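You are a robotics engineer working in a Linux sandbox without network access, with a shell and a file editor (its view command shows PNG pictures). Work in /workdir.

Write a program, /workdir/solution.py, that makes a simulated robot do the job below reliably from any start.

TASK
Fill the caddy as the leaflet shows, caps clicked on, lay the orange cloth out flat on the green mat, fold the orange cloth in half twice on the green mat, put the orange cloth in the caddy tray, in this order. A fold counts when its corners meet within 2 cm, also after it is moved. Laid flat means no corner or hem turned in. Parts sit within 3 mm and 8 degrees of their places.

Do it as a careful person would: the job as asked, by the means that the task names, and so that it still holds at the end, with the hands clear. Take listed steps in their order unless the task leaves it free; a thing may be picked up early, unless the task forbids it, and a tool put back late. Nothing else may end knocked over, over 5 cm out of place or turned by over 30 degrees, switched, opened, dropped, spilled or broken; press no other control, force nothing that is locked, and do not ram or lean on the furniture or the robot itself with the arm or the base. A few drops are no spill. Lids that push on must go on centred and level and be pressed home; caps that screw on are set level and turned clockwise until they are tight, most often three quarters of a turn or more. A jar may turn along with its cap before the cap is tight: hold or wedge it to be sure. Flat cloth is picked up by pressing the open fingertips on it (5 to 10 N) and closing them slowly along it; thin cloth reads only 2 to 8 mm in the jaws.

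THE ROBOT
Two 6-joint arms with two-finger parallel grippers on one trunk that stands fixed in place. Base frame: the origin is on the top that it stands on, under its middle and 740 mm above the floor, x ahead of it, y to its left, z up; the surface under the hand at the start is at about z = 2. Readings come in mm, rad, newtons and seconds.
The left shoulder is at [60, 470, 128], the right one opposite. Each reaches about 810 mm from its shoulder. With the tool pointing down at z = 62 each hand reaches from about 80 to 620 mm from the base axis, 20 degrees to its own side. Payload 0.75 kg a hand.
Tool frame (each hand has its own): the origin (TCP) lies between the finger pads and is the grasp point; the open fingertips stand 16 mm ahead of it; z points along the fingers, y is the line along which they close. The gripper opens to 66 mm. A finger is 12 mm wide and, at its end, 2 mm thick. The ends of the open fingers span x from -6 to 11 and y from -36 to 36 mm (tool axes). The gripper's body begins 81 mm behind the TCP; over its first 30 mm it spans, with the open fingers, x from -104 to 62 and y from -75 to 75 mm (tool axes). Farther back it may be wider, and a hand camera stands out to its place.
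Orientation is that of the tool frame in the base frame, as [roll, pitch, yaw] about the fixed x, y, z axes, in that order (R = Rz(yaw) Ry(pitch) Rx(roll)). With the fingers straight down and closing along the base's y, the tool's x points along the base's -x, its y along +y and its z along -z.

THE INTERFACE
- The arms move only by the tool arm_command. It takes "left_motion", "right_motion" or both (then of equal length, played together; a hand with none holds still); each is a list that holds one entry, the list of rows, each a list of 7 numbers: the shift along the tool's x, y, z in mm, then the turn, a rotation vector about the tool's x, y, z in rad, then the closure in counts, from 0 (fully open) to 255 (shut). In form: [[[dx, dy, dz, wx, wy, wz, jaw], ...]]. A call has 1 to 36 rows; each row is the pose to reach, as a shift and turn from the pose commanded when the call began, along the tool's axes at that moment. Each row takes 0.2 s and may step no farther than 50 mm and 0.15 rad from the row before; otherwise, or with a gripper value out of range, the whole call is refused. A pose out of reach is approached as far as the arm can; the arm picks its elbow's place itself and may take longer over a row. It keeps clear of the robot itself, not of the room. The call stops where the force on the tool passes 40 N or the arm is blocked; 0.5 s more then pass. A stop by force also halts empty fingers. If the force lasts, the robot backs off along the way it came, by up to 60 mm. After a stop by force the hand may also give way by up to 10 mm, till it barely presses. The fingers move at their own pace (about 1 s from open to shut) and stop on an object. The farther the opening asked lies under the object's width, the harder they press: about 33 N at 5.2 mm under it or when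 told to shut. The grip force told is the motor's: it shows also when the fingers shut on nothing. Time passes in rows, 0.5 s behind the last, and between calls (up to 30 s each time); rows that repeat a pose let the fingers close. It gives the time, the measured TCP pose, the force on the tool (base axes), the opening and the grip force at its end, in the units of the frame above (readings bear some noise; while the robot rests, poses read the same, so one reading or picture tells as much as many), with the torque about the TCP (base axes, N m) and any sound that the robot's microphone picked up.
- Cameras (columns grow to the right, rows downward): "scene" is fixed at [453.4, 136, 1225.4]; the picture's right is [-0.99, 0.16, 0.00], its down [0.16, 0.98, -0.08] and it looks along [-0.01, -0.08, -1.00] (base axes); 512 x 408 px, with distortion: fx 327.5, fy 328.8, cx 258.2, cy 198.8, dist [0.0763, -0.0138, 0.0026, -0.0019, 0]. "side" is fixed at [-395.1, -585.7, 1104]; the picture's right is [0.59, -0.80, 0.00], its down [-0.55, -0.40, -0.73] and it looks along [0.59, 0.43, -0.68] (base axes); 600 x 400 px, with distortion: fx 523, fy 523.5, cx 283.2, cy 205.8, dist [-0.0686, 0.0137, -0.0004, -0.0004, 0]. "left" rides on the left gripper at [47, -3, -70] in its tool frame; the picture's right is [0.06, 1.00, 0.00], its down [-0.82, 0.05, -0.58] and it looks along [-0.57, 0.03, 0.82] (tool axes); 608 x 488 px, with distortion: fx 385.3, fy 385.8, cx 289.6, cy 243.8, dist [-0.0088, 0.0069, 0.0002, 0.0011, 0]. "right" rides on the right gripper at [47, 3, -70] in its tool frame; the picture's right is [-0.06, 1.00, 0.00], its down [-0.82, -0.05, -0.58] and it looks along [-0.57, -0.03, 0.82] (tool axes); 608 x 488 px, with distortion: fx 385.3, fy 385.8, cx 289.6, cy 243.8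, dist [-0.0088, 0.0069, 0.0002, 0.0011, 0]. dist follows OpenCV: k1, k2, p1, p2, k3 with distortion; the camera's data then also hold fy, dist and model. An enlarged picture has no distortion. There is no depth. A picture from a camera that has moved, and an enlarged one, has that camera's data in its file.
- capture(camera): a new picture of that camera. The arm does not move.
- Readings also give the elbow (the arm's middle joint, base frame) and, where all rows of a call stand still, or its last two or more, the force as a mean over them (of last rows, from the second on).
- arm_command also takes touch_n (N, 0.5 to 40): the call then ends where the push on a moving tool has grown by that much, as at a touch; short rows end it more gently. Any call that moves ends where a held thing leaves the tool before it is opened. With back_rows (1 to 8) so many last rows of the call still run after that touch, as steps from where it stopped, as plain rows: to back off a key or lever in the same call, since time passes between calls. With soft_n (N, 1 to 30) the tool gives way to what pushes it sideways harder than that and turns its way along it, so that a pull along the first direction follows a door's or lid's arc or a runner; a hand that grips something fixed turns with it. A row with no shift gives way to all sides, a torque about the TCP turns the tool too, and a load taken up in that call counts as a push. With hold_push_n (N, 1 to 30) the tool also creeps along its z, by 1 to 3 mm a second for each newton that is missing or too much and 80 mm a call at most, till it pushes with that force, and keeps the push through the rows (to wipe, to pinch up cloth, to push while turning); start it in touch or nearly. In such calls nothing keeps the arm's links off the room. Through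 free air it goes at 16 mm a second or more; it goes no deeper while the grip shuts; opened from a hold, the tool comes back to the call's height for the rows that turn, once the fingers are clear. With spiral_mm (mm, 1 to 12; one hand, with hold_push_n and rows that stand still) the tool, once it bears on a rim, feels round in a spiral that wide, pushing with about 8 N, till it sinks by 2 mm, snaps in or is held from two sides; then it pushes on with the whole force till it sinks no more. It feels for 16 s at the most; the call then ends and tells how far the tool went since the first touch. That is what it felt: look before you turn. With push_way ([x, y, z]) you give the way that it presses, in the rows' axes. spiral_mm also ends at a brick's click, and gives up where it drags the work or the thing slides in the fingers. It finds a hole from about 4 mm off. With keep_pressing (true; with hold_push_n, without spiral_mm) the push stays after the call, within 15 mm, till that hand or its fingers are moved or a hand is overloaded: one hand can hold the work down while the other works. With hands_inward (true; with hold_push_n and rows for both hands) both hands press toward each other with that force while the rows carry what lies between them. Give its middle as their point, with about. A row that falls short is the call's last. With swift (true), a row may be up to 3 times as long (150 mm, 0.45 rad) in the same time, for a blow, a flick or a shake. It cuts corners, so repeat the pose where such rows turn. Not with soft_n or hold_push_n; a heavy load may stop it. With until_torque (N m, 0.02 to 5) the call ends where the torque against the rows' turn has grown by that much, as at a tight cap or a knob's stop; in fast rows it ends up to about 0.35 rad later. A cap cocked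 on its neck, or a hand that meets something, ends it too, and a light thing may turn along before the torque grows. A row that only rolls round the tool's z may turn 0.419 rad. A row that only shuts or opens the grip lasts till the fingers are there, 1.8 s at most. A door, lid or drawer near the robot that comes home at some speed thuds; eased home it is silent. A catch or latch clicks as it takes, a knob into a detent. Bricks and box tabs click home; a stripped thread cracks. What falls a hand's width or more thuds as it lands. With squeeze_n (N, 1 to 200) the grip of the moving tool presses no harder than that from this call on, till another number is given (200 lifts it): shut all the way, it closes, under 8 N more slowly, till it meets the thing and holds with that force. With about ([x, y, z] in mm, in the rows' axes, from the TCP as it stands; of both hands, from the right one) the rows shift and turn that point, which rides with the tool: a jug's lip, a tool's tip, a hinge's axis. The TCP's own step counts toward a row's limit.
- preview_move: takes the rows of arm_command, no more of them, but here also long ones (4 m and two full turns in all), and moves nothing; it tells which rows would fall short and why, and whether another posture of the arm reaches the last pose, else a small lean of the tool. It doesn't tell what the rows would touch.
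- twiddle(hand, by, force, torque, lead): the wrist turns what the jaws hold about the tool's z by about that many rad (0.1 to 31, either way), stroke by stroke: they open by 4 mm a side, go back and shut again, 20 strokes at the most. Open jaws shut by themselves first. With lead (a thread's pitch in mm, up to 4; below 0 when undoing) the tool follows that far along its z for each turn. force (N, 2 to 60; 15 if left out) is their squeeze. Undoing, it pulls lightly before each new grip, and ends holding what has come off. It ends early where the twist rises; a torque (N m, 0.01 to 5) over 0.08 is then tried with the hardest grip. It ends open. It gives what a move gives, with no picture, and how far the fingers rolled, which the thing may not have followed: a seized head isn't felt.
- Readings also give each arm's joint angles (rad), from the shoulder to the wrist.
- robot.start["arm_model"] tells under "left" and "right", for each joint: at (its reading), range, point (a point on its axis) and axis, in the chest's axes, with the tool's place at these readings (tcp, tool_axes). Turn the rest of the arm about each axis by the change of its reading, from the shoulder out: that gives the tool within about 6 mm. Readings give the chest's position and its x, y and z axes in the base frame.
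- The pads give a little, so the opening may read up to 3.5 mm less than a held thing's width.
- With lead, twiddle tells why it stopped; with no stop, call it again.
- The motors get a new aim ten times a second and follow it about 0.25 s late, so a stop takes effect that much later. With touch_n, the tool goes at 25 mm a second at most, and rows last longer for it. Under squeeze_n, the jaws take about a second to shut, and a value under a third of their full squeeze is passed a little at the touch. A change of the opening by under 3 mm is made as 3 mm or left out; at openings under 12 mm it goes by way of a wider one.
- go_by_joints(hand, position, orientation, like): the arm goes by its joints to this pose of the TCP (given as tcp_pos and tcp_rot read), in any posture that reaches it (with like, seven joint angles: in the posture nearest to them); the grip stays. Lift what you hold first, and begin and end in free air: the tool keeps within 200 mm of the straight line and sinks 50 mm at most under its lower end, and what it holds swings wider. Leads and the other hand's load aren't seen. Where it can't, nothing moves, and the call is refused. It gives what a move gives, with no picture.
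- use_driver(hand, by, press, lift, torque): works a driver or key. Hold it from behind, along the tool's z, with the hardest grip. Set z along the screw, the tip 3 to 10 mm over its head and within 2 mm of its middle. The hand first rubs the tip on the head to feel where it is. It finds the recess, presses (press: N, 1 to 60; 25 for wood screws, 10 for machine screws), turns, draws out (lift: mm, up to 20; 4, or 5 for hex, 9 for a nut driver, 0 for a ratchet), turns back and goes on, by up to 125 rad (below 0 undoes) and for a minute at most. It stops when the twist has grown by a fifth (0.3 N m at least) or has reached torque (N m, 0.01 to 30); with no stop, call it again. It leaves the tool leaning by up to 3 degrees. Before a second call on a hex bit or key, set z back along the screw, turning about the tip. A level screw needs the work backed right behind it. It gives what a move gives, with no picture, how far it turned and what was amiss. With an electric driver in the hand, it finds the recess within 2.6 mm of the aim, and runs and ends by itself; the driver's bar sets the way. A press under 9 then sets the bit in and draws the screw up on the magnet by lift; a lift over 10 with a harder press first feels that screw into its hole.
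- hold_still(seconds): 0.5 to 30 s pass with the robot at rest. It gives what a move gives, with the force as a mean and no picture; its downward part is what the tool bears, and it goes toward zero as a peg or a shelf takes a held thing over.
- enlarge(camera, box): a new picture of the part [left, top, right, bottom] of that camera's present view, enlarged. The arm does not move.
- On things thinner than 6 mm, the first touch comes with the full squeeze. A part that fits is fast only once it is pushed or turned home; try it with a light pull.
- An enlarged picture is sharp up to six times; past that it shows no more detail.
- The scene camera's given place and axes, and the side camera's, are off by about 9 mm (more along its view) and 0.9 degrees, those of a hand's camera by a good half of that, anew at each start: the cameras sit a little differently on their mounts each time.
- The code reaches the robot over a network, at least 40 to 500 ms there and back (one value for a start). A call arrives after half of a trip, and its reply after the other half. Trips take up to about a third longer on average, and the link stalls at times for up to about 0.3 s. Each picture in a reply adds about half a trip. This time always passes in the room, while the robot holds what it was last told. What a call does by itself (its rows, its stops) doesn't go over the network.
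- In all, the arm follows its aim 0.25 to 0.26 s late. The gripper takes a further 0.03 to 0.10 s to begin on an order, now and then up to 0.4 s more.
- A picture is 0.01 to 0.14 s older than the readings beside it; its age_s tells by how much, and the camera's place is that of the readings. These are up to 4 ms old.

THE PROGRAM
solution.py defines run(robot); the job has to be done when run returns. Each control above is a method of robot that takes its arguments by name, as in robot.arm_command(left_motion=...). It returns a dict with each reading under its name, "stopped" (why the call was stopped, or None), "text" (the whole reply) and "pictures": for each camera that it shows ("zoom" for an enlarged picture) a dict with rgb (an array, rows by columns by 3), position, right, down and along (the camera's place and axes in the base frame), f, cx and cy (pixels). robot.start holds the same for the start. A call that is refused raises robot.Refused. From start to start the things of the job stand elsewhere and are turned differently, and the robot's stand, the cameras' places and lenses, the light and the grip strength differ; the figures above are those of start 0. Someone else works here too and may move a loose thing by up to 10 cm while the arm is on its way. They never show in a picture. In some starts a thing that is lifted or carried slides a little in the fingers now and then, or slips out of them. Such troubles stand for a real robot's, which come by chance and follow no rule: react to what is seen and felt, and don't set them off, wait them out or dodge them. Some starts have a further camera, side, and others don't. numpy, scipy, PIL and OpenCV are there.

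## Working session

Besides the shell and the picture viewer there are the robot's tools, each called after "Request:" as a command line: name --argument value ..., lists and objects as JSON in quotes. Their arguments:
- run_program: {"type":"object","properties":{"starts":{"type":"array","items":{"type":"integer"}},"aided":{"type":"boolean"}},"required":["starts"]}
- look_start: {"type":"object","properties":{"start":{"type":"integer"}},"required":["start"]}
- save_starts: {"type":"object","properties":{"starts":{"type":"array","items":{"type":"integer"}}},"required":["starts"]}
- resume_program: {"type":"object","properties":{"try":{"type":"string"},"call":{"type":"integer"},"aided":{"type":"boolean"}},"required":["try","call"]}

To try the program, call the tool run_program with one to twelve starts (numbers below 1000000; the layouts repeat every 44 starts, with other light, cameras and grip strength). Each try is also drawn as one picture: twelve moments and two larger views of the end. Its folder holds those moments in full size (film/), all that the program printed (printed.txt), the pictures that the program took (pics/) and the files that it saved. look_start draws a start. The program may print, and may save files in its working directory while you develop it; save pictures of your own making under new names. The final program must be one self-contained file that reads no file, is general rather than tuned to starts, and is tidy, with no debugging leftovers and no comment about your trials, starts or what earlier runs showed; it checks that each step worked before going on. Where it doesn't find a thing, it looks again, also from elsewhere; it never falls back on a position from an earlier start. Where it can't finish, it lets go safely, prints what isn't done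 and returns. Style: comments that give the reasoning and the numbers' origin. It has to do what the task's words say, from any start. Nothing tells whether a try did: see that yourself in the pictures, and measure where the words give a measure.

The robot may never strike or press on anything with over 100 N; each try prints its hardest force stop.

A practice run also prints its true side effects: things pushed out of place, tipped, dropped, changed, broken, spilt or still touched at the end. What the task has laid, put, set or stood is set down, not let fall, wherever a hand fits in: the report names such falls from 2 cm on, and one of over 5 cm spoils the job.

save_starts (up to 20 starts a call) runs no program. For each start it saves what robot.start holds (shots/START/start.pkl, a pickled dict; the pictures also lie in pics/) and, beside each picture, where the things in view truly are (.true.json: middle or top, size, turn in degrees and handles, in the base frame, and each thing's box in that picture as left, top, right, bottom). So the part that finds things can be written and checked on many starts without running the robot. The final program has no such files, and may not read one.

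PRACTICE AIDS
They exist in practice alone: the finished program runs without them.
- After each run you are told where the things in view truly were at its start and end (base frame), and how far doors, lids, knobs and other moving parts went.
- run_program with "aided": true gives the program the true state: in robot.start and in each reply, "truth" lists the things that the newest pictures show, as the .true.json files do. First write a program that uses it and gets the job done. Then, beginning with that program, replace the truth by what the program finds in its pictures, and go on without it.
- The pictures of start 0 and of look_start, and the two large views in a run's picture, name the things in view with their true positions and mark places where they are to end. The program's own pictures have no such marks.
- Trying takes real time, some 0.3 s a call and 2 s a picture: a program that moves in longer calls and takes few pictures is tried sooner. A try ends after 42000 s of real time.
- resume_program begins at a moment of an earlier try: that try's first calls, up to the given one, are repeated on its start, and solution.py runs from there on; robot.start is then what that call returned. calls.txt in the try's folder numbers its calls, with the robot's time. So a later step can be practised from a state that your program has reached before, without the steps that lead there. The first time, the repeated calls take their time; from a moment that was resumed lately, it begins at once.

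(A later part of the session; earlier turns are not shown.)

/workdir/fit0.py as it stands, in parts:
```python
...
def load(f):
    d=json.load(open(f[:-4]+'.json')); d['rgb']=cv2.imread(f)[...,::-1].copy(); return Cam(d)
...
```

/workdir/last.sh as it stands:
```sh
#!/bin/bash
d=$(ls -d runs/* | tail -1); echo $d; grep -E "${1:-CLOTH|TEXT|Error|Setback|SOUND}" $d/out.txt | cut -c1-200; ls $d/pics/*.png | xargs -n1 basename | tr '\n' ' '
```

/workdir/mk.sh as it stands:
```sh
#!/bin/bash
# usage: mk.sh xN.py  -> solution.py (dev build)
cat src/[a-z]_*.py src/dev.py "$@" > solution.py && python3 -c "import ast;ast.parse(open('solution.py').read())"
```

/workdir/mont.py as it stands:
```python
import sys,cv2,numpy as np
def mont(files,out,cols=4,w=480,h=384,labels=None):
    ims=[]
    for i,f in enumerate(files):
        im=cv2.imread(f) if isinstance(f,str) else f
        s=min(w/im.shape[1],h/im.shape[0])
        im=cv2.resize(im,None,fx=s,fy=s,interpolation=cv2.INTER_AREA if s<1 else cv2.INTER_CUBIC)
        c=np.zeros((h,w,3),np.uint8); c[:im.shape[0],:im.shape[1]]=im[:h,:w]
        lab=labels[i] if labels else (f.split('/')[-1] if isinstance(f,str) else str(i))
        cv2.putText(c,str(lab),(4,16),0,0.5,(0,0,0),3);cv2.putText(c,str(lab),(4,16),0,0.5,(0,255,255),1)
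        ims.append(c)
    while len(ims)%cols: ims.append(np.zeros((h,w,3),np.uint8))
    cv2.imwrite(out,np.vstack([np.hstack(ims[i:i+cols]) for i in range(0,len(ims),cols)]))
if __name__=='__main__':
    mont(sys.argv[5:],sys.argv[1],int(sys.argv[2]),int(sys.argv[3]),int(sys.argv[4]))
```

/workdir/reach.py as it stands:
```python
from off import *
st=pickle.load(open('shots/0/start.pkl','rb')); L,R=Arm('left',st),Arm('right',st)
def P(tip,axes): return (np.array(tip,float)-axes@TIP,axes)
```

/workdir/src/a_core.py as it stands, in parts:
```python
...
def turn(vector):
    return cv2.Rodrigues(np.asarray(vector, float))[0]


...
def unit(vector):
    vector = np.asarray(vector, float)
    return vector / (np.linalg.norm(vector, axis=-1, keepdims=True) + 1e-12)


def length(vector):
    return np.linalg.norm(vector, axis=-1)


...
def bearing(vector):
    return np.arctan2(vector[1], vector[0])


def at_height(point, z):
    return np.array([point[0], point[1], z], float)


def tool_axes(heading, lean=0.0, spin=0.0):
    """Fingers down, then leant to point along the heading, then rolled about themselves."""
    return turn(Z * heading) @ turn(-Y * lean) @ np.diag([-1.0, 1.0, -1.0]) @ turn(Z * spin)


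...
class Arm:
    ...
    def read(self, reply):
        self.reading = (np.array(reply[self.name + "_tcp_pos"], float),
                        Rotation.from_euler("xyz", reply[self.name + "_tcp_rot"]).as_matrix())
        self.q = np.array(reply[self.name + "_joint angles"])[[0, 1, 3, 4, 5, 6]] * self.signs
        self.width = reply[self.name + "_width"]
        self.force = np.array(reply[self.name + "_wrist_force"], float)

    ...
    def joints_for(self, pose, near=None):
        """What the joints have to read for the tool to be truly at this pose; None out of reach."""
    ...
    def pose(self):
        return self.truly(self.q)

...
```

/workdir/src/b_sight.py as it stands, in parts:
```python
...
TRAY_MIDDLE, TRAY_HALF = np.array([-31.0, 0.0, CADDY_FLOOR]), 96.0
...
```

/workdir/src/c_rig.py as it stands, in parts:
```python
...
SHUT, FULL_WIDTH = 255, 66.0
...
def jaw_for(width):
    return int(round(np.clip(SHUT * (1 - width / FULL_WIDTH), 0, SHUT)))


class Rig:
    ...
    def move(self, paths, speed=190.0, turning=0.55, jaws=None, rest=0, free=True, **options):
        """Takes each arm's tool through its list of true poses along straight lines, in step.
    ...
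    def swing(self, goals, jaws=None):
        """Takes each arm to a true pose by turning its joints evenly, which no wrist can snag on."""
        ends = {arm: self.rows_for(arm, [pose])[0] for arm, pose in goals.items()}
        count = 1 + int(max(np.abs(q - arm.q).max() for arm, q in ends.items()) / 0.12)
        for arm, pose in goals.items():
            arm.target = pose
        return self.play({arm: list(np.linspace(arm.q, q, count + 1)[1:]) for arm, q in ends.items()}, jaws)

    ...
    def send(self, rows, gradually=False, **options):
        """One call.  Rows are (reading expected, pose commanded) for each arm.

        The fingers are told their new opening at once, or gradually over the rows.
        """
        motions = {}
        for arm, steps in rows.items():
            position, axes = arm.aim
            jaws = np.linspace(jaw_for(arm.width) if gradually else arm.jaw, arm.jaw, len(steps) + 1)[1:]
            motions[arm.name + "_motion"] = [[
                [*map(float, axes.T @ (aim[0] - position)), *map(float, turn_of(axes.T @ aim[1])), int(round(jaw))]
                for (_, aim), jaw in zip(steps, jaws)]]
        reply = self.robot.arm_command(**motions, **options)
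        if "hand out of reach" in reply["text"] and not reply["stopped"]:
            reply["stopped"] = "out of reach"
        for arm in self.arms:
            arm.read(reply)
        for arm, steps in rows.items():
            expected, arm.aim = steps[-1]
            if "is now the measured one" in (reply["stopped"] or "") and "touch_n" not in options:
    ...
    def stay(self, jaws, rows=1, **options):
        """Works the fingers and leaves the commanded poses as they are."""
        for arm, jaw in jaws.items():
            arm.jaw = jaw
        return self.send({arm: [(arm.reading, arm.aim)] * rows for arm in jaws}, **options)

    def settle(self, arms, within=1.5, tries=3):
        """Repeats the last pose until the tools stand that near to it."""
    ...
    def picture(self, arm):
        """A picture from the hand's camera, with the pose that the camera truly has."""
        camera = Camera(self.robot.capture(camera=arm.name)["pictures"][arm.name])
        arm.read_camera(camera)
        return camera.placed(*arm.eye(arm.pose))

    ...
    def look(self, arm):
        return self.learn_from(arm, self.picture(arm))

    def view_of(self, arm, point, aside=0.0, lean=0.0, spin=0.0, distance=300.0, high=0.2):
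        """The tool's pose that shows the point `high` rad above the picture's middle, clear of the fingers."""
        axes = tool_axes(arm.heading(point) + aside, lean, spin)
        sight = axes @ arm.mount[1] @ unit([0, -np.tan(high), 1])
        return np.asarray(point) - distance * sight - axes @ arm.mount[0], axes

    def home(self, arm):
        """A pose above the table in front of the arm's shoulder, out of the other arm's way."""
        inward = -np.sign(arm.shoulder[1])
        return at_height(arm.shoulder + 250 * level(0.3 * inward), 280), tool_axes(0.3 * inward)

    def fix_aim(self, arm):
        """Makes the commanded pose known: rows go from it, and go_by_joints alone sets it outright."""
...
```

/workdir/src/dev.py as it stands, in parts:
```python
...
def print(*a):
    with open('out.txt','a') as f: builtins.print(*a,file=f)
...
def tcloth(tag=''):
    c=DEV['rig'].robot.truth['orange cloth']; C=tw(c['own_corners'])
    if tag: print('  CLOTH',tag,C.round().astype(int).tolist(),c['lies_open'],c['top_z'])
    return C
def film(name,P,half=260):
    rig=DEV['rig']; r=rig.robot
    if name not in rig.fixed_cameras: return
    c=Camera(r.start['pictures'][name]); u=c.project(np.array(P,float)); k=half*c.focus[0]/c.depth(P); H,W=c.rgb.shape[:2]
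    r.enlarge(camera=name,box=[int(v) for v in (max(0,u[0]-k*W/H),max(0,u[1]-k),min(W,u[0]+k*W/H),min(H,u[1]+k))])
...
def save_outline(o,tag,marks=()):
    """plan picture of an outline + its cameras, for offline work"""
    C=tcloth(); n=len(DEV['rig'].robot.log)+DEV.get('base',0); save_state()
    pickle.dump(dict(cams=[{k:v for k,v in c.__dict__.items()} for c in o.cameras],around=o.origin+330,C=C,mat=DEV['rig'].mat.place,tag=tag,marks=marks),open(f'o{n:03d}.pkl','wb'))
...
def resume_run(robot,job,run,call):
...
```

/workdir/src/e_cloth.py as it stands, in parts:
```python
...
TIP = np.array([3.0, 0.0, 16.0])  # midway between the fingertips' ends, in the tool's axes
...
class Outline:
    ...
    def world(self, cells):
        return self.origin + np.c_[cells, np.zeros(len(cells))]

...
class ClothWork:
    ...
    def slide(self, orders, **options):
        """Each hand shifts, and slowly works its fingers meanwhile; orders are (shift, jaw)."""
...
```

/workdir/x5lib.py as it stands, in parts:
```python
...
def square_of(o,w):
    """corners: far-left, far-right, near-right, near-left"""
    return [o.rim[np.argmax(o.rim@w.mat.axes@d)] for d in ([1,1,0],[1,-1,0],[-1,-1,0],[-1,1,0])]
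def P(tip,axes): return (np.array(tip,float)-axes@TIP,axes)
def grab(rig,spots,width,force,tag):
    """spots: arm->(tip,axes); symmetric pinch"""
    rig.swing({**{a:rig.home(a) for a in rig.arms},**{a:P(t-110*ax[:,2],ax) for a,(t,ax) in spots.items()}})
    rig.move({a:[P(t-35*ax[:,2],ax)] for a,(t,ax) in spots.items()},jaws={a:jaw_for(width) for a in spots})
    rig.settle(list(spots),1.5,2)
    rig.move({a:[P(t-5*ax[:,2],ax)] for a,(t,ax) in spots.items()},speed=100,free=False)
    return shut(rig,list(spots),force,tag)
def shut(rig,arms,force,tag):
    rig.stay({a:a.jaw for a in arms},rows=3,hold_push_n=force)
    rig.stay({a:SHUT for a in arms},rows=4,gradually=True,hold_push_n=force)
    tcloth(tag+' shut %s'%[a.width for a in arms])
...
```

View /workdir/v/a.png

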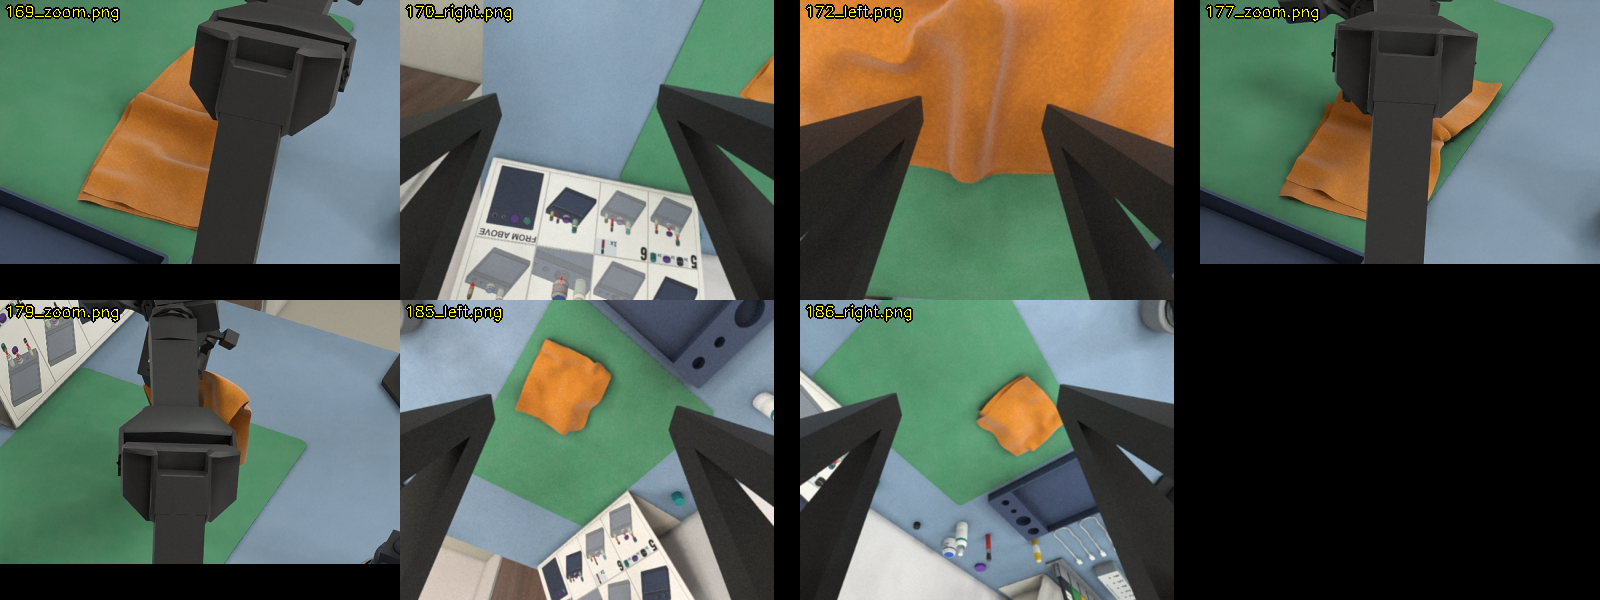

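```bash
cd /workdir
cat >> x5lib.py <<'E'
def scoop(rig,w,arm,edge,out,yaw,depth,gap,dip,force,tag):
    ax=turn(np.cross(Z,out)*dip)@tool_axes(yaw); wd=depth+gap; t=edge+out*(gap-depth)/2
    rig.swing({arm:P(t+110*Z,ax)}); rig.move({arm:[P(t+35*Z,ax)]},jaws={arm:jaw_for(wd)}); rig.settle([arm],1.5,2)
    rig.move({arm:[P(t+4*Z,ax)]},speed=100,free=False); rig.stay({arm:arm.jaw},rows=3,hold_push_n=force)
    w.slide({arm:(-(wd/2+4)*out,SHUT)},hold_push_n=force); tcloth(tag+' %s'%arm.width)
    return edge-depth*out,ax
def fold2_lay(rig,w,spots,y=40):
    L,R=rig.arms; mid=np.mean([t for t,_ in spots.values()],0); end=at_height((mid[0],y),4); lead=Y; start=end-155*lead
    def st(place,tl,tr): return {arm:P(place+t-mid,turn(np.cross(Z,lead)*(tl if arm is L else tr))@ax) for arm,(t,ax) in spots.items()}
    def path(S): return {arm:[s[arm] for s in S] for arm in spots}
    rig.move(path([st(mid+50*Z,0,-.1),st((mid+start)/2+120*Z,.2,-.1),st(start+165*Z,.4,-.1)]),speed=120,rest=2,free=False); tcloth('hang'); film('side',start+60*Z,180)
    rig.move(path([st(end-103*lead+93*Z,.4,-.1),st(end-35*lead+25*Z,.4,-.2),st(end+8*Z,.4,-.25)]),speed=100,free=False); tcloth('laid')
    rig.stay({a:jaw_for(16) for a in spots},rows=3)
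    rig.move(path([st(end+10*lead+35*Z,.4,-.35),st(end+10*lead+110*Z,.3,-.45)]),speed=100,free=False)
    for a in rig.arms: rig.fix_aim(a)
    o=w.look(at_height(end-68*lead,3)); tcloth('f2 done'); save_outline(o,'f2'); return o
def carry(rig,w,o):
    L,R=rig.arms; FL,FR,NR,NL=square_of(o,w); u=unit(FL-NL); out=np.cross(Z,u); e=(FL+NL)/2; e=o.rim[np.argmin(length(o.rim-e))]
    rig.swing({R:rig.home(R)})
    t,ax=scoop(rig,w,L,e+Z,out,bearing(u),26,10,.08,6,'spine'); film('side',t,130)
    c=rig.caddy; tray=c.world(TRAY_MIDDLE); rim=tray-96*Y; end=tray+55*Y; ax=tool_axes(c.place[2]); T=lambda k:turn(-X*k)@ax
    rig.move({L:[P(t+[0,15,25],T(.3)),P(at_height(rim-45*Y,70),T(.5)),P(at_height(rim+30*Y,70),T(.5))]},speed=90,free=False); tcloth('rim'); film('side',rim,160)
    rig.move({L:[P(at_height(end-50*Y,45),T(.4)),P(at_height(end,12),T(.3))]},speed=90,free=False); tcloth('in')
    rig.stay({L:jaw_for(20)},rows=3); rig.move({L:[P(at_height(end+5*Y,60),T(.3)),P(at_height(end,150),T(0))]},speed=90,free=False)
    rig.swing({L:rig.view_of(L,tray,0,0,0,350)}); rig.picture(L); tcloth('tray')
E
cat > x10.py <<'E'
def job(rig):
    w=ClothWork(rig); L,R=rig.arms
    o=w.look(w.spot); FL,FR,NR,NL=square_of(o,w); C=(NL+NR)/2; M=(FL+FR)/2; u=unit(M-C); a=bearing(u)
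    C,M=(o.rim[np.argmin(length(o.rim-p))] for p in (C,M))
    rig.swing({L:rig.home(L)})
    sr=scoop(rig,w,R,M,u,a+np.pi/2,20,8,.1,6,'M'); film('side',M,100)
    sl=(C+9*u+Z,tool_axes(a,.7)); t,ax=sl
    rig.swing({L:P(t-110*ax[:,2],ax)}); rig.move({L:[P(t-35*ax[:,2],ax)]},jaws={L:jaw_for(30)}); rig.settle([L],1.5,2)
    rig.move({L:[P(t-5*ax[:,2],ax)]},speed=100,free=False); shut(rig,[L],6,'C')
    o=fold2_lay(rig,w,{L:sl,R:sr}); carry(rig,w,o)
def run(robot): resume_run(robot,job,'014_start4',122)
E
./mk.sh x5lib.py x10.py; python3 - <<'E'
exec(open('/workdir/reach.py').read())
sl=(np.array([225,0,4.]),tool_axes(0,.7)); sr=(np.array([330,4,3.]),turn(Y*.1)@tool_axes(np.pi/2))
spots={L:sl,R:sr}; mid=(sl[0]+sr[0])/2; end=at_height((mid[0],40),4); lead=Y;start=end-155*lead
def st(place,tl,tr): return {arm:P(place+t-mid,turn(np.cross(Z,lead)*(tl if arm is L else tr))@ax) for arm,(t,ax) in spots.items()}
for s in [st(mid+110*Z+14*X,0,0),st(mid+50*Z,0,-.1),st((mid+start)/2+120*Z,.2,-.1),st(start+165*Z,.4,-.1),st(end-103*lead+93*Z,.4,-.1),st(end-35*lead+25*Z,.4,-.2),st(end+8*Z,.4,-.25),st(end+10*lead+35*Z,.4,-.35),st(end+10*lead+110*Z,.3,-.45)]:
    print([None if a.joints_for(p) is None else (a.joints_for(p)*10).round().tolist() for a,p in s.items()])
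T=lambda k:turn(-X*k)@tool_axes(0)
for p in [P((299,214,70),T(.5)),P((299,285,45),T(.4)),P((299,335,12),T(.3))]: print(L.joints_for(p))
E
```

```text
[[-15.0, 5.0, 14.0, 7.0, 13.0, -17.0], [10.0, 9.0, 5.0, 1.0, 18.0, -5.0]]
[[-15.0, 5.0, 15.0, 8.0, 12.0, -18.0], [10.0, 7.0, 10.0, 1.0, 14.0, -6.0]]
[[-15.0, 5.0, 13.0, 7.0, 12.0, -18.0], [9.0, 5.0, 12.0, 1.0, 15.0, -7.0]]
[[-15.0, 6.0, 10.0, 7.0, 12.0, -18.0], [9.0, 3.0, 13.0, 1.0, 15.0, -7.0]]
[[-15.0, 5.0, 15.0, 9.0, 10.0, -21.0], [9.0, 5.0, 13.0, 1.0, 14.0, -7.0]]
[[-15.0, 4.0, 19.0, 11.0, 8.0, -24.0], [10.0, 7.0, 12.0, 2.0, 12.0, -7.0]]
[[-15.0, 4.0, 20.0, 12.0, 7.0, -26.0], [10.0, 8.0, 10.0, 2.0, 12.0, -7.0]]
[[-15.0, 3.0, 20.0, 12.0, 7.0, -25.0], [10.0, 7.0, 11.0, 3.0, 11.0, -7.0]]
[[-15.0, 2.0, 19.0, 9.0, 9.0, -21.0], [10.0, 6.0, 11.0, 4.0, 12.0, -7.0]]
[-0.6 -0.1  2.2 -0.6  0.8 -0.2]
[-0.4 -0.1  2.4 -0.5  0.8 -0. ]
[-0.3 -0.1  2.4 -0.4  0.7  0. ]
```

Request:
resume_program --try "014_start4" --call 122 --aided true

```text
start 4: the program ran to its end; ended at 264 s after 20 calls; force stops 0; side effects: ck cloth is still touched; picture: runs/019_start4/film.png
truly, at the start (base frame, mm): screen spray middle [591.0, 235.0, 45.0], turned 178.0 degrees; putty pot middle [669.0, 275.0, 22.0], turned -3.0 degrees; red dust brush middle [560.0, 317.0, 39.0], turned -81.0 degrees; yellow swab tube middle [461.0, 411.0, 35.0], turned 150.0 degrees; teal spray cap middle [656.0, -19.0, 13.0], turned -50.0 degrees; purple pot cap middle [680.0, 442.0, 5.0], turned -62.0 degrees; black tube cap middle [689.0, 157.0, 7.0], turned 75.0 degrees; orange cloth middle [283.0, -396.0, 15.0], its own corners [[262.0, -416.0, 1.0], [351.0, -465.0, 1.0], [293.0, -464.0, 33.0], [276.0, -298.0, 1.0]], 21%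 lying open; green mat top [374.0, -40.0, 2.0], turned -90.0 degrees; caddy tray top [306.0, 280.0, 4.0], turned -90.0 degrees; yellow mended phone middle [467.0, 755.0, 77.0], turned -90.0 degrees; green mended phone middle [467.0, 675.0, 77.0], turned -90.0 degrees; test charger middle [345.0, 795.0, 19.0], turned -90.0 degrees; blue mended phone middle [467.0, 835.0, 77.0], turned -90.0 degrees; black mended phone middle [467.0, 595.0, 77.0], turned -90.0 degrees; charging lead plug middle [324.0, 602.0, 4.0], turned 0.0 degrees
truly, at the end (base frame, mm): screen spray middle [591.0, 235.0, 45.0], turned 178.0 degrees; putty pot middle [669.0, 275.0, 22.0], turned -3.0 degrees; red dust brush middle [560.0, 317.0, 39.0], turned -81.0 degrees; yellow swab tube middle [461.0, 411.0, 35.0], turned 150.0 degrees; teal spray cap middle [656.0, -19.0, 13.0], turned -50.0 degrees; purple pot cap middle [680.0, 442.0, 5.0], turned -62.0 degrees; black tube cap middle [689.0, 157.0, 7.0], turned 75.0 degrees; orange cloth middle [282.0, -7.0, 14.0], its own corners [[362.0, 107.0, 6.0], [352.0, -127.0, 3.0], [350.0, -128.0, 7.0], [361.0, 104.0, 13.0]], 45% lying open; green mat top [374.0, -40.0, 2.0], turned -90.0 degrees; caddy tray top [306.0, 280.0, 4.0], turned -90.0 degrees; care caddy middle [337.0, 280.0, 12.0], turned -90.0 degrees; caddy leaflet middle [646.0, -285.0, 133.0], turned -90.0 degrees
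```

```bash
cd /workdir; ./last.sh 'CLOTH|TEXT|Error|Setback|hold_push';  d=$(ls -d runs/* | tail -1); python3 mont.py v/a.png 4 400 300 $(ls $d/pics/*.png | tail -7)
```

```text
runs/019_start4
  #10 t=241.4 w=52 r n=3 jaw=147 p=[347.3   4.7  21.6] err=[-0.2 -2.2 -1.4] F=[0.9, 2.3, 9.0] wd=27.4 {'hold_push_n': 6}
  #11 t=243.6 w=78 r n=6 jaw=255 p=[343.9  -0.2  21.1] err= F=[9.0, 9.4, 8.8] wd=7.0 {'hold_push_n': 6}
  CLOTH M 7.0 [[348, 139, 3], [355, -135, 3], [356, -132, 3], [348, 137, 6]] 0.5 10.0
  #18 t=255.1 w=245 l n=3 jaw=139 p=[213.2  -4.4  21.9] err=[-0.6 -3.3 -0.1] F=[-3.6, 2.0, 8.5] wd=29.8 {'hold_push_n': 6}
  #19 t=261.8 w=348 l n=4 jaw=255 p=[213.2  -3.8  20.9] err= F=[-2.7, 0.3, 8.4] wd=5.9 {'hold_push_n': 6}
  CLOTH C shut [5.9] [[347, 139, 3], [356, -135, 3], [356, -132, 3], [347, 137, 6]] 0.5 12.0
     TEXT 
    raise Setback("a move was stopped: " + reply["stopped"])
<run_path>.Setback: a move was stopped: stopped in row 4 (left hand): the held thing left the tool; the commanded pose is now the measured one
155_right.png 157_left.png 158_right.png 168_zoom.png 
```

```bash
cd /workdir; cut -c1-190 runs/019_start4/out.txt | sed -n '6,28p'; python3 - <<'E'
import pickle,numpy as np
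L=pickle.load(open('/workdir/runs/019_start4/log.pkl','rb'))
for i in (9,10,17,18,19): print(i+1,{k:L[i][k] for k in L[i] if 'width' in k or 'finger' in k})
print(L[18]['text'][:900])
print([t for t in L[18]['truth'] if 'cloth' in t['name']])
E
```

```text
  #5 t=235.2 w=24 r n=7 jaw=0 p=[340.1   7.3 129.4] err=[-7.4  0.5  0.5] F=[-7.4, -12.9, -3.0] wd=65.5 
  #6 t=236.4 w=27 r n=2 jaw=147 p=[341.4   9.2  54.3] err=[-6.1  2.4  0.4] F=[0.7, 1.2, 2.1] wd=27.6 
  #7 t=237.5 w=30 r n=1 jaw=147 p=[344.3   7.3  48.7] err=[-3.2  0.5 -5.2] F=[-8.0, -10.5, -0.9] wd=27.6 
  #8 t=238.6 w=32 r n=1 jaw=147 p=[346.9   6.1  48.5] err=[-0.6 -0.7 -5.4] F=[4.2, 6.0, -2.1] wd=27.6 
  #9 t=239.9 w=39 r n=2 jaw=147 p=[347.1   4.5  20.5] err=[-0.3 -2.3 -2.5] F=[3.6, 4.1, 10.9] wd=27.2 
  #10 t=241.4 w=52 r n=3 jaw=147 p=[347.3   4.7  21.6] err=[-0.2 -2.2 -1.4] F=[0.9, 2.3, 9.0] wd=27.4 {'hold_push_n': 6}
  #11 t=243.6 w=78 r n=6 jaw=255 p=[343.9  -0.2  21.1] err= F=[9.0, 9.4, 8.8] wd=7.0 {'hold_push_n': 6}
  CLOTH M 7.0 [[348, 139, 3], [355, -135, 3], [356, -132, 3], [348, 137, 6]] 0.5 10.0
  #13 t=248.4 w=138 l n=16 jaw=0 p=[145.9  -5.9 107.1] err=[-0.3 -2.   4.8] F=[0.3, 6.4, -0.5] wd=65.9 
  #14 t=249.9 w=159 l n=3 jaw=139 p=[197.9   5.9  38.8] err=[ 3.5  7.8 -6.1] F=[0.0, -0.8, 2.1] wd=30.0 
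  #15 t=251.2 w=179 l n=1 jaw=139 p=[199.3  -2.5  45.5] err=[ 4.8 -0.6  0.5] F=[-0.3, 5.6, 1.2] wd=30.0 
  #16 t=252.3 w=197 l n=1 jaw=139 p=[198.6  -1.4  47.2] err=[4.2 0.5 2.3] F=[0.8, -7.7, -1.8] wd=30.0 
  #17 t=253.6 w=219 l n=2 jaw=139 p=[212.6  -3.   22.4] err=[-1.2 -1.9  0.4] F=[-0.6, 2.4, 5.8] wd=29.8 
  #18 t=255.1 w=245 l n=3 jaw=139 p=[213.2  -4.4  21.9] err=[-0.6 -3.3 -0.1] F=[-3.6, 2.0, 8.5] wd=29.8 {'hold_push_n': 6}
  #19 t=261.8 w=348 l n=4 jaw=255 p=[213.2  -3.8  20.9] err= F=[-2.7, 0.3, 8.4] wd=5.9 {'hold_push_n': 6}
  CLOTH C shut [5.9] [[347, 139, 3], [356, -135, 3], [356, -132, 3], [347, 137, 6]] 0.5 12.0
  #20 t=264.0 w=380 l n=12 jaw=255 p=[216.  -17.5  85.9] err=[ -0.9  94.1 -96.8] F=[-0.5, 1.3, 0.5] wd=0.0 
  #20 t=264.0 w=380 r n=12 jaw=255 p=[331.2 -13.1  78.6] err=[  -2.3   98.5 -106.1] F=[0.9, 2.7, 0.5] wd=1.9 
     TEXT 
Traceback (most recent call last):
  File "solution.py", line 1207, in resume_run
    try: job(rig)
         ~~~^^^^^
10 {'left_width': 65.9, 'left_finger_force': 0.1, 'right_width': 27.4, 'right_finger_force': 0.1}
11 {'left_width': 65.9, 'left_finger_force': 0.1, 'right_width': 7.0, 'right_finger_force': 14.4}
18 {'left_width': 29.8, 'left_finger_force': 0.1, 'right_width': 6.8, 'right_finger_force': 13.6}
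19 {'left_width': 5.9, 'left_finger_force': 3.5, 'right_width': 6.7, 'right_finger_force': 13.6}
20 {'left_width': 0.0, 'left_finger_force': 18.8, 'right_width': 1.9, 'right_finger_force': 31.8}
time_s: 261.8
left_tcp_pos: [215.1, 3.9, 21.2]
left_tcp_rot: [-3.131, 0.724, -3.048]
left_wrist_force: [-2.7, 0.3, 8.4]
left_mean force: [-2.8, -0.1, 8.59]
left_torque: [0.07, 0.04, 0.06]
left_width: 5.9
left_finger_force: 3.5
left_joint angles: [1.522, 0.634, 0.0, 1.515, -0.805, 1.166, 2.009]
left_elbow: [71.0, 245.1, 334.0]
right_tcp_pos: [338.3, -6.0, 20.3]
right_tcp_rot: [3.035, -0.019, -1.522]
right_wrist_force: [4.1, 1.9, 6.3]
right_mean force: [4.8, 1.89, 6.98]
right_torque: [0.08, -0.05, 0.07]
right_width: 6.7
right_finger_force: 13.6
right_joint angles: [1.004, 0.841, 0.0, 0.946, 0.075, 1.433, -0.63]
right_elbow: [202.1, -248.1, 284.1]
left joints allow a turn about the tool's z of: [5.061, -1.047]
chest position: [0.1, -0.2, 128.1]
chest axes: [[1.0, 0.0, 0.0001], [0.0, 1.0, 0.0], [-0.0001, 0.0, 1.0]]
[{'name': 'orange cloth', 'centre': [279.0, 1.0, 4.0], 'corners': [[204.0, 132.0, 7.0], [213.0, -138.0, 3.0], [349.0, -134.0, 3.0], [340.0, 140.0, 3.0]], 'top_z': 12.0, 'own_corners': [[340.0, 140.0, 3.0], [349.0, -134.0, 3.0], [349.0, -131.0, 3.0], [340.0, 138.0, 6.0]], 'lies_open': 0.5}]
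```

View /workdir/runs/019_start4/pics/168_zoom.png

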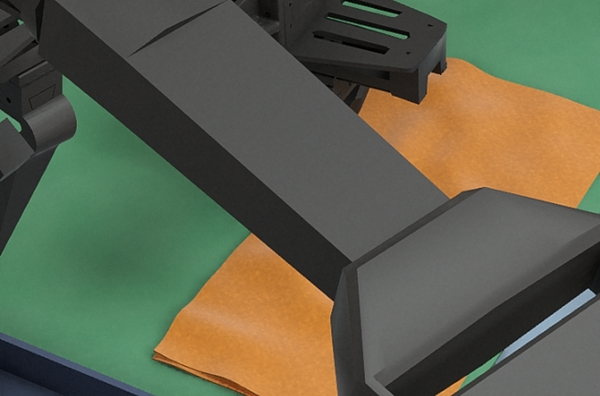

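```bash
cd /workdir; python3 - <<'E'
import pickle,numpy as np,glob
for run in ['013_start1','013_start2','013_start4','014_start4','015_start4','016_start4','017_start4','018_start4','019_start4']:
    L=pickle.load(open(f'/workdir/runs/{run}/log.pkl','rb')); t=0; out=[]
    A=[l for l in L if 'time_s' in l and l['call']=='arm_command']
    for k,l in enumerate(A):
        for h in('left','right'):
            m=l['kw'].get(h+'_motion')
            if m and m[0][-1][6]==255 and m[0][0][6]<255:
                n=A[k+1] if k+1<len(A) else l
                out.append(f"{h[0]}{len(m[0])} {l['time_s']-A[k-1]['time_s']:.0f}s {l[h+'_width']}/{l[h+'_finger_force']:.0f}>{n[h+'_width']}/{n[h+'_finger_force']:.0f}")
    print(run,' | '.join(out))
E
```

```text
013_start1 r6 2s 1.8/33>1.8/33 | l6 2s 7.2/15>3.7/4 | r6 2s 1.8/33>1.8/33 | l6 2s 0.0/26>65.4/0 | r6 2s 2.0/32>64.9/0 | l6 2s 0.0/26>65.8/0 | r6 2s 1.9/32>65.4/0 | l6 2s 4.9/4>1.1/33 | r6 2s 2.0/33>2.0/33 | l6 2s 1.8/34>1.8/33 | r6 2s 1.7/33>1.7/33 | l6 2s 1.7/33>1.7/32 | r6 2s 1.8/33>1.7/33 | l6 2s 4.3/9>2.8/5 | r6 2s 1.8/33>1.8/33
013_start2 r6 2s 4.0/8>1.9/28 | l6 2s 3.4/6>3.2/6 | r6 2s 2.8/4>2.8/4 | l6 2s 2.0/10>2.0/11 | r6 2s 2.3/5>2.2/5 | l6 2s 1.7/28>1.7/28 | r6 2s 8.9/28>2.0/9 | r6 2s 1.7/28>1.7/28
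013_start4 r6 2s 1.7/32>1.7/32 | l6 2s 2.3/32>65.5/0 | r6 2s 0.0/22>65.4/0 | l6 2s 1.7/32>1.7/32 | r6 2s 6.5/3>1.7/32 | l6 2s 0.0/25>0.0/25 | r6 2s 5.1/5>5.1/5
014_start4 l7 8s 1.9/7>1.9/7 | r7 8s 2.1/11>2.1/11 | l7 4s 1.5/32>1.5/32
015_start4 l7 8s 2.1/6>1.9/5 | r7 3s 2.7/30>2.7/29
016_start4 l4 2s 2.1/26>2.1/26
017_start4 l4 7s 7.8/5>28.9/0 | l4 7s 6.1/5>29.8/0 | l4 2s 1.7/25>30.0/0
018_start4 l4 4s 1.9/32>1.9/32
019_start4 r6 2s 7.0/14>6.8/14 | l4 7s 5.9/4>0.0/19
```

```bash
cd /workdir; python3 - <<'E'
s=open('src/c_rig.py').read()
s=s.replace("""            jaws = np.linspace(jaw_for(arm.width) if gradually else arm.jaw, arm.jaw, len(steps) + 1)[1:]
""","""            jaws = np.linspace(jaw_for(arm.width) if gradually else arm.jaw, arm.jaw, len(steps) + 1)[1:]
            # Under 12 mm the gripper doesn't follow small steps, so the last of the way is one step.
            jaws[jaws > jaw_for(13)] = arm.jaw if arm.jaw > jaw_for(13) else jaw_for(13)
""")
open('src/c_rig.py','w').write(s)
s=open('x10.py').read()
s=s.replace("20,8,.1,6,'M'); film('side',M,100)","26,8,.08,6,'M'); rig.picture(R)").replace("C+9*u","C+12*u").replace("jaw_for(30)","jaw_for(36)")
open('x10.py','w').write(s)
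E
./mk.sh x5lib.py x10.py
```

```text
(no output)
```

Request:
resume_program --try "014_start4" --call 122 --aided true

```text
start 4: the program ran to its end; ended at 310 s after 46 calls; force stops 0; side effects: none; picture: runs/020_start4/film.png
truly, at the start (base frame, mm): screen spray middle [591.0, 235.0, 45.0], turned 178.0 degrees; putty pot middle [669.0, 275.0, 22.0], turned -3.0 degrees; red dust brush middle [560.0, 317.0, 39.0], turned -81.0 degrees; yellow swab tube middle [461.0, 411.0, 35.0], turned 150.0 degrees; teal spray cap middle [656.0, -19.0, 13.0], turned -50.0 degrees; purple pot cap middle [680.0, 442.0, 5.0], turned -62.0 degrees; black tube cap middle [689.0, 157.0, 7.0], turned 75.0 degrees; orange cloth middle [283.0, -396.0, 15.0], its own corners [[262.0, -416.0, 1.0], [351.0, -465.0, 1.0], [293.0, -464.0, 33.0], [276.0, -298.0, 1.0]], 21% lying open; green mat top [374.0, -40.0, 2.0], turned -90.0 degrees; caddy tray top [306.0, 280.0, 4.0], turned -90.0 degrees; yellow mended phone middle [467.0, 755.0, 77.0], turned -90.0 degrees; green mended phone middle [467.0, 675.0, 77.0], turned -90.0 degrees; test charger middle [345.0, 795.0, 19.0], turned -90.0 degrees; blue mended phone middle [467.0, 835.0, 77.0], turned -90.0 degrees; black mended phone middle [467.0, 595.0, 77.0], turned -90.0 degrees; charging lead plug middle [324.0, 602.0, 4.0], turned 0.0 degrees
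truly, at the end (base frame, mm): screen spray middle [591.0, 235.0, 45.0], turned 178.0 degrees; putty pot middle [669.0, 275.0, 22.0], turned -3.0 degrees; red dust brush middle [560.0, 317.0, 39.0], turned -81.0 degrees; yellow swab tube middle [461.0, 411.0, 35.0], turned 150.0 degrees; teal spray cap middle [656.0, -19.0, 13.0], turned -50.0 degrees; purple pot cap middle [680.0, 442.0, 5.0], turned -62.0 degrees; black tube cap middle [689.0, 157.0, 7.0], turned 75.0 degrees; orange cloth middle [308.0, 265.0, 12.0], its own corners [[380.0, 204.0, 5.0], [332.0, 208.0, 6.0], [369.0, 223.0, 7.0], [387.0, 226.0, 5.0]], 27% lying open; green mat top [374.0, -40.0, 2.0], turned -90.0 degrees; caddy tray top [306.0, 280.0, 4.0], turned -90.0 degrees; care caddy middle [337.0, 280.0, 12.0], turned -90.0 degrees; white charging lead middle [225.0, 494.0, 2.0]; white charging lead middle [303.0, 494.0, 2.0]; white charging lead middle [381.0, 494.0, 2.0]; charging lead plug middle [246.0, 602.0, 4.0], turned 0.0 degrees; charging lead plug middle [204.0, 602.0, 4.0], turned 0.0 degrees
```

```bash
cd /workdir; ./last.sh 'CLOTH|TEXT|Error|Setback|hold_push';  d=$(ls -d runs/* | tail -1); python3 mont.py v/a.png 4 400 300 $(ls $d/pics/*.png | tail -7)
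```

```text
runs/020_start4
  #10 t=241.4 w=49 r n=3 jaw=124 p=[339.9   5.9  20. ] err=[-4.3 -0.8 -2.9] F=[-3.8, -6.7, 6.5] wd=33.4 {'hold_push_n': 6}
  #11 t=243.8 w=74 r n=6 jaw=255 p=[329.5   3.9  27.5] err= F=[5.3, 5.8, 12.5] wd=1.9 {'hold_push_n': 6}
  CLOTH M 1.9 [[352, 130, 3], [356, -132, 3], [368, -119, 4], [367, 112, 5]] 0.46 25.0
  #18 t=255.0 w=206 l n=3 jaw=116 p=[217.2  -2.3  20.7] err=[ 0.5 -1.3 -1.3] F=[-4.0, 0.2, 8.3] wd=36.3 {'hold_push_n': 6}
  #19 t=257.5 w=238 l n=4 jaw=255 p=[217.6  -3.3  20.9] err= F=[-2.3, -0.1, 8.2] wd=0.0 {'hold_push_n': 6}
  CLOTH C shut [0.0] [[354, 121, 3], [357, -127, 3], [369, -115, 4], [366, 107, 5]] 0.44 26.0
  CLOTH hang [[363, -143, 48], [357, -115, 46], [384, -156, 72], [356, -148, 79]] 0.18 164.0
  CLOTH laid [[391, -34, 9], [350, -56, 19], [370, -56, 27], [395, -9, 29]] 0.24 59.0
  CLOTH f2 done [[395, -30, 5], [350, -58, 16], [371, -58, 25], [408, -2, 9]] 0.26 55.0
  #37 t=292.0 w=463 l n=3 jaw=116 p=[290.5  35.6  21. ] err=[-0.7 -0.8 -2.9] F=[-1.7, 0.9, 9.2] wd=35.9 {'hold_push_n': 6}
  #38 t=294.1 w=499 l n=6 jaw=255 p=[295.6  20.   19.9] err= F=[-3.3, 8.7, 8.1] wd=6.5 {'hold_push_n': 6}
  CLOTH spine 6.5 [[403, -38, 3], [352, -66, 16], [370, -68, 31], [410, -5, 7]] 0.26 48.0
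  CLOTH rim [[390, 110, 4], [334, 101, 8], [372, 120, 4], [396, 133, 3]] 0.24 75.0
  CLOTH in [[387, 203, 5], [339, 207, 6], [375, 223, 8], [394, 225, 5]] 0.26 35.0
  CLOTH tray [[387, 203, 5], [339, 207, 6], [376, 222, 7], [394, 225, 5]] 0.27 35.0
155_right.png 157_left.png 158_right.png 168_right.png 178_zoom.png 187_left.png 188_right.png 198_zoom.png 200_zoom.png 206_left.png 
```

View /workdir/v/a.png

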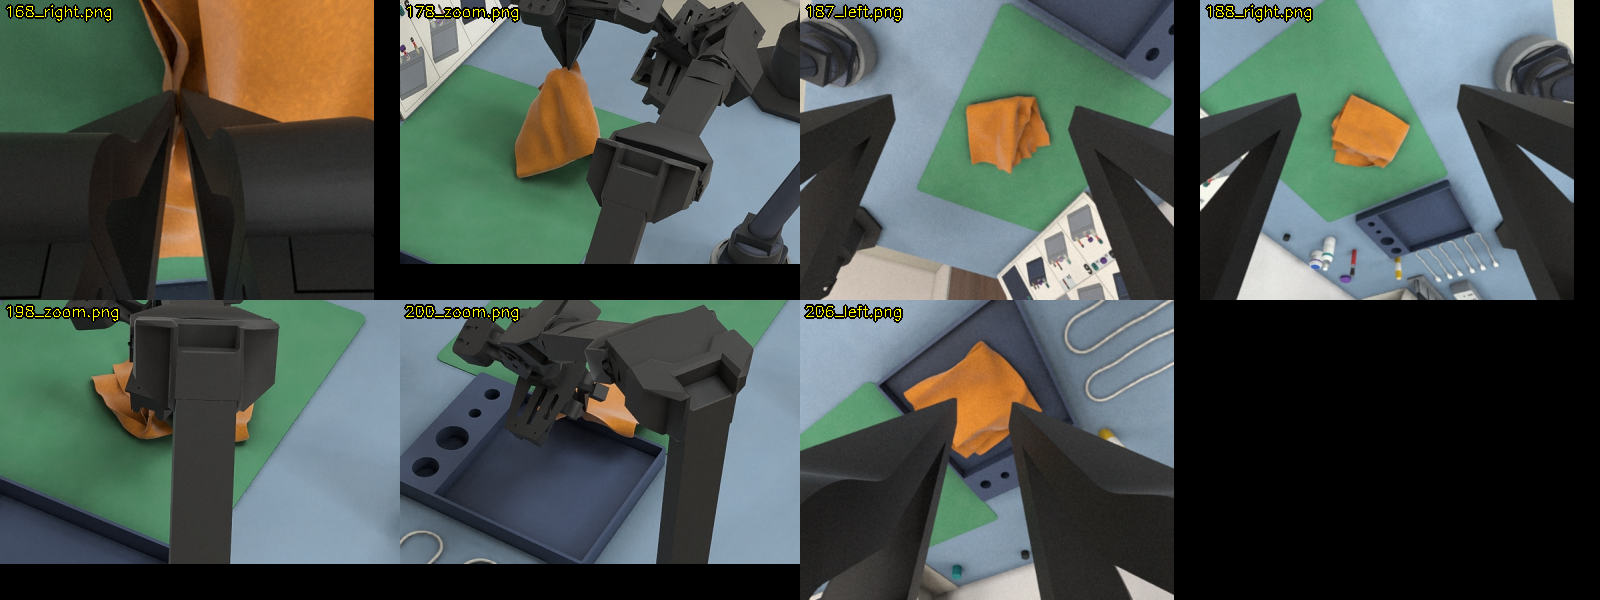

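```bash
cd /workdir
cat > x11.py <<'E'
def job(rig):
    w=ClothWork(rig); L,R=rig.arms
    o=w.look(w.spot); FL,FR,NR,NL=square_of(o,w); C=(NL+NR)/2; M=(FL+FR)/2; u=unit(M-C); a=bearing(u)
    C,M=(o.rim[np.argmin(length(o.rim-p))] for p in (C,M))
    t,ax=sl=(C+12*u+Z,tool_axes(a,.7)); grab(rig,{L:sl},34,6,'C')
    rig.move({L:[P(t+30*Z,ax),P(t+70*Z+14*u,ax)]},speed=80,free=False); tcloth('tent'); print(L.pose[0]+L.pose[1]@TIP)
    sr=(M-36*u+Z,tool_axes(a,-.2))
    rig.swing({R:P(sr[0]+[60,-110,70],tool_axes(a+2.0,.2))}); rig.picture(R); film('side',M,130)
    rig.swing({R:P(sr[0]+[20,-50,70],sr[1])})
    rig.move({R:[P(sr[0]+[8,0,45],sr[1])]},jaws={R:jaw_for(60)}); rig.settle([R],2,2); rig.picture(R)
    rig.move({R:[P(sr[0]+8*Z,sr[1])]},speed=80); print(R.pose[0]+R.pose[1]@TIP)
    rig.stay({R:SHUT},rows=2); tcloth('M %s'%R.width); rig.picture(R)
    rig.move({R:[P(sr[0]+50*Z,sr[1])],L:[P(t+55*Z+4*u,ax)]},speed=80,free=False); tcloth('level')
    sr=(sr[0],tool_axes(a,-.1))
    o=fold2_lay(rig,w,{L:(t+4*u,ax),R:sr},30); carry(rig,w,o)
def run(robot): resume_run(robot,job,'014_start4',122)
E
./mk.sh x5lib.py x11.py;  python3 - <<'E'
exec(open('/workdir/reach.py').read())
t=np.array([313,4,4.]);ax=tool_axes(0,-.2)
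for p in [P(t+[60,-110,70],tool_axes(2.,.2)),P(t+[20,-50,70],ax),P(t+[8,0,45],ax),P(t+[0,0,50],ax)]: print(R.joints_for(p))
E
```

```text
[ 0.8  0.4  1.4  0.2  1.2 -1.3]
[0.9 0.7 1.  0.2 1.6 0.9]
[1.  0.9 0.8 0.2 1.6 1. ]
[1.  0.8 0.8 0.2 1.6 1. ]
```

Request:
resume_program --try "014_start4" --call 122 --aided true

```text
start 4: the program ran to its end; ended at 328 s after 52 calls; force stops 0; side effects: none; picture: runs/021_start4/film.png
truly, at the start (base frame, mm): screen spray middle [591.0, 235.0, 45.0], turned 178.0 degrees; putty pot middle [669.0, 275.0, 22.0], turned -3.0 degrees; red dust brush middle [560.0, 317.0, 39.0], turned -81.0 degrees; yellow swab tube middle [461.0, 411.0, 35.0], turned 150.0 degrees; teal spray cap middle [656.0, -19.0, 13.0], turned -50.0 degrees; purple pot cap middle [680.0, 442.0, 5.0], turned -62.0 degrees; black tube cap middle [689.0, 157.0, 7.0], turned 75.0 degrees; orange cloth middle [283.0, -396.0, 15.0], its own corners [[262.0, -416.0, 1.0], [351.0, -465.0, 1.0], [293.0, -464.0, 33.0], [276.0, -298.0, 1.0]], 21% lying open; green mat top [374.0, -40.0, 2.0], turned -90.0 degrees; caddy tray top [306.0, 280.0, 4.0], turned -90.0 degrees; yellow mended phone middle [467.0, 755.0, 77.0], turned -90.0 degrees; green mended phone middle [467.0, 675.0, 77.0], turned -90.0 degrees; test charger middle [345.0, 795.0, 19.0], turned -90.0 degrees; blue mended phone middle [467.0, 835.0, 77.0], turned -90.0 degrees; black mended phone middle [467.0, 595.0, 77.0], turned -90.0 degrees; charging lead plug middle [324.0, 602.0, 4.0], turned 0.0 degrees
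truly, at the end (base frame, mm): screen spray middle [591.0, 235.0, 45.0], turned 178.0 degrees; putty pot middle [669.0, 275.0, 22.0], turned -3.0 degrees; red dust brush middle [560.0, 317.0, 39.0], turned -81.0 degrees; yellow swab tube middle [461.0, 411.0, 35.0], turned 150.0 degrees; teal spray cap middle [656.0, -19.0, 13.0], turned -50.0 degrees; purple pot cap middle [680.0, 442.0, 5.0], turned -62.0 degrees; black tube cap middle [689.0, 157.0, 7.0], turned 75.0 degrees; orange cloth middle [299.0, 281.0, 10.0], its own corners [[368.0, 207.0, 6.0], [360.0, 205.0, 7.0], [366.0, 226.0, 6.0], [307.0, 238.0, 5.0]], 27% lying open; green mat top [374.0, -40.0, 2.0], turned -90.0 degrees; caddy tray top [306.0, 281.0, 4.0], turned -90.0 degrees; care caddy middle [337.0, 281.0, 12.0], turned -90.0 degrees; white charging lead middle [225.0, 494.0, 2.0]; white charging lead middle [303.0, 494.0, 2.0]; white charging lead middle [381.0, 494.0, 2.0]; charging lead plug middle [246.0, 602.0, 4.0], turned 0.0 degrees; charging lead plug middle [204.0, 602.0, 4.0], turned 0.0 degrees
```

```bash
cd /workdir; ./last.sh 'CLOTH|TEXT|Error|Setback|hold_push|^\[';  d=$(ls -d runs/* | tail -1); python3 mont.py v/a.png 4 400 300 $(ls $d/pics/*.png | tail -n +4 | head -12)
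```

```text
runs/021_start4
  #9 t=241.0 w=59 l n=3 jaw=124 p=[216.8  -2.5  22.5] err=[ 0.1 -1.5  0.5] F=[-2.2, 1.3, 7.5] wd=34.2 {'hold_push_n': 6}
  #10 t=247.8 w=158 l n=4 jaw=255 p=[219.7  -1.7  22. ] err= F=[-1.2, 3.4, 9.1] wd=7.2 {'hold_push_n': 6}
  CLOTH C shut [7.2] [[335, 142, 3], [345, -134, 3], [344, -129, 4], [333, 133, 7]] 0.47 20.0
  CLOTH tent [[326, 139, 3], [338, -130, 3], [338, -124, 4], [325, 130, 6]] 0.43 68.0
[245.5  -0.4  61.6]
[313.2  -1.5   5.3]
  CLOTH M 2.7 [[335, 112, 3], [345, -109, 3], [352, -89, 4], [339, 93, 6]] 0.36 74.0
  CLOTH level [[343, 98, 3], [353, -95, 3], [357, -75, 3], [345, 77, 4]] 0.33 85.0
  CLOTH hang [[355, -118, 55], [353, -127, 55], [348, -133, 73], [335, -107, 74]] 0.09 201.0
  CLOTH laid [[366, -74, 3], [366, -77, 4], [371, -53, 6], [328, -7, 3]] 0.2 44.0
  CLOTH f2 done [[367, -74, 3], [368, -78, 3], [373, -57, 6], [328, -7, 3]] 0.25 30.0
  #43 t=310.2 w=671 l n=3 jaw=116 p=[296.9  44.4  19.9] err=[-0.4 -0.6 -4. ] F=[-1.5, 1.7, 13.9] wd=36.5 {'hold_push_n': 6}
  #44 t=312.3 w=698 l n=6 jaw=255 p=[303.5  27.1  20.2] err= F=[-4.5, 9.0, 8.7] wd=8.2 {'hold_push_n': 6}
  CLOTH spine 8.2 [[367, -76, 3], [368, -81, 3], [372, -61, 5], [330, -10, 3]] 0.23 25.0
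  CLOTH rim [[370, 107, 3], [368, 103, 4], [371, 125, 4], [324, 146, 3]] 0.22 80.0
  CLOTH in [[375, 206, 6], [367, 204, 7], [373, 226, 6], [314, 236, 5]] 0.25 26.0
  CLOTH tray [[375, 206, 6], [367, 204, 7], [373, 225, 6], [314, 237, 5]] 0.27 25.0
155_right.png 157_left.png 158_right.png 171_right.png 172_zoom.png 178_right.png 182_right.png 185_zoom.png 194_left.png 195_right.png 205_zoom.png 208_zoom.png 213_left.png 
```

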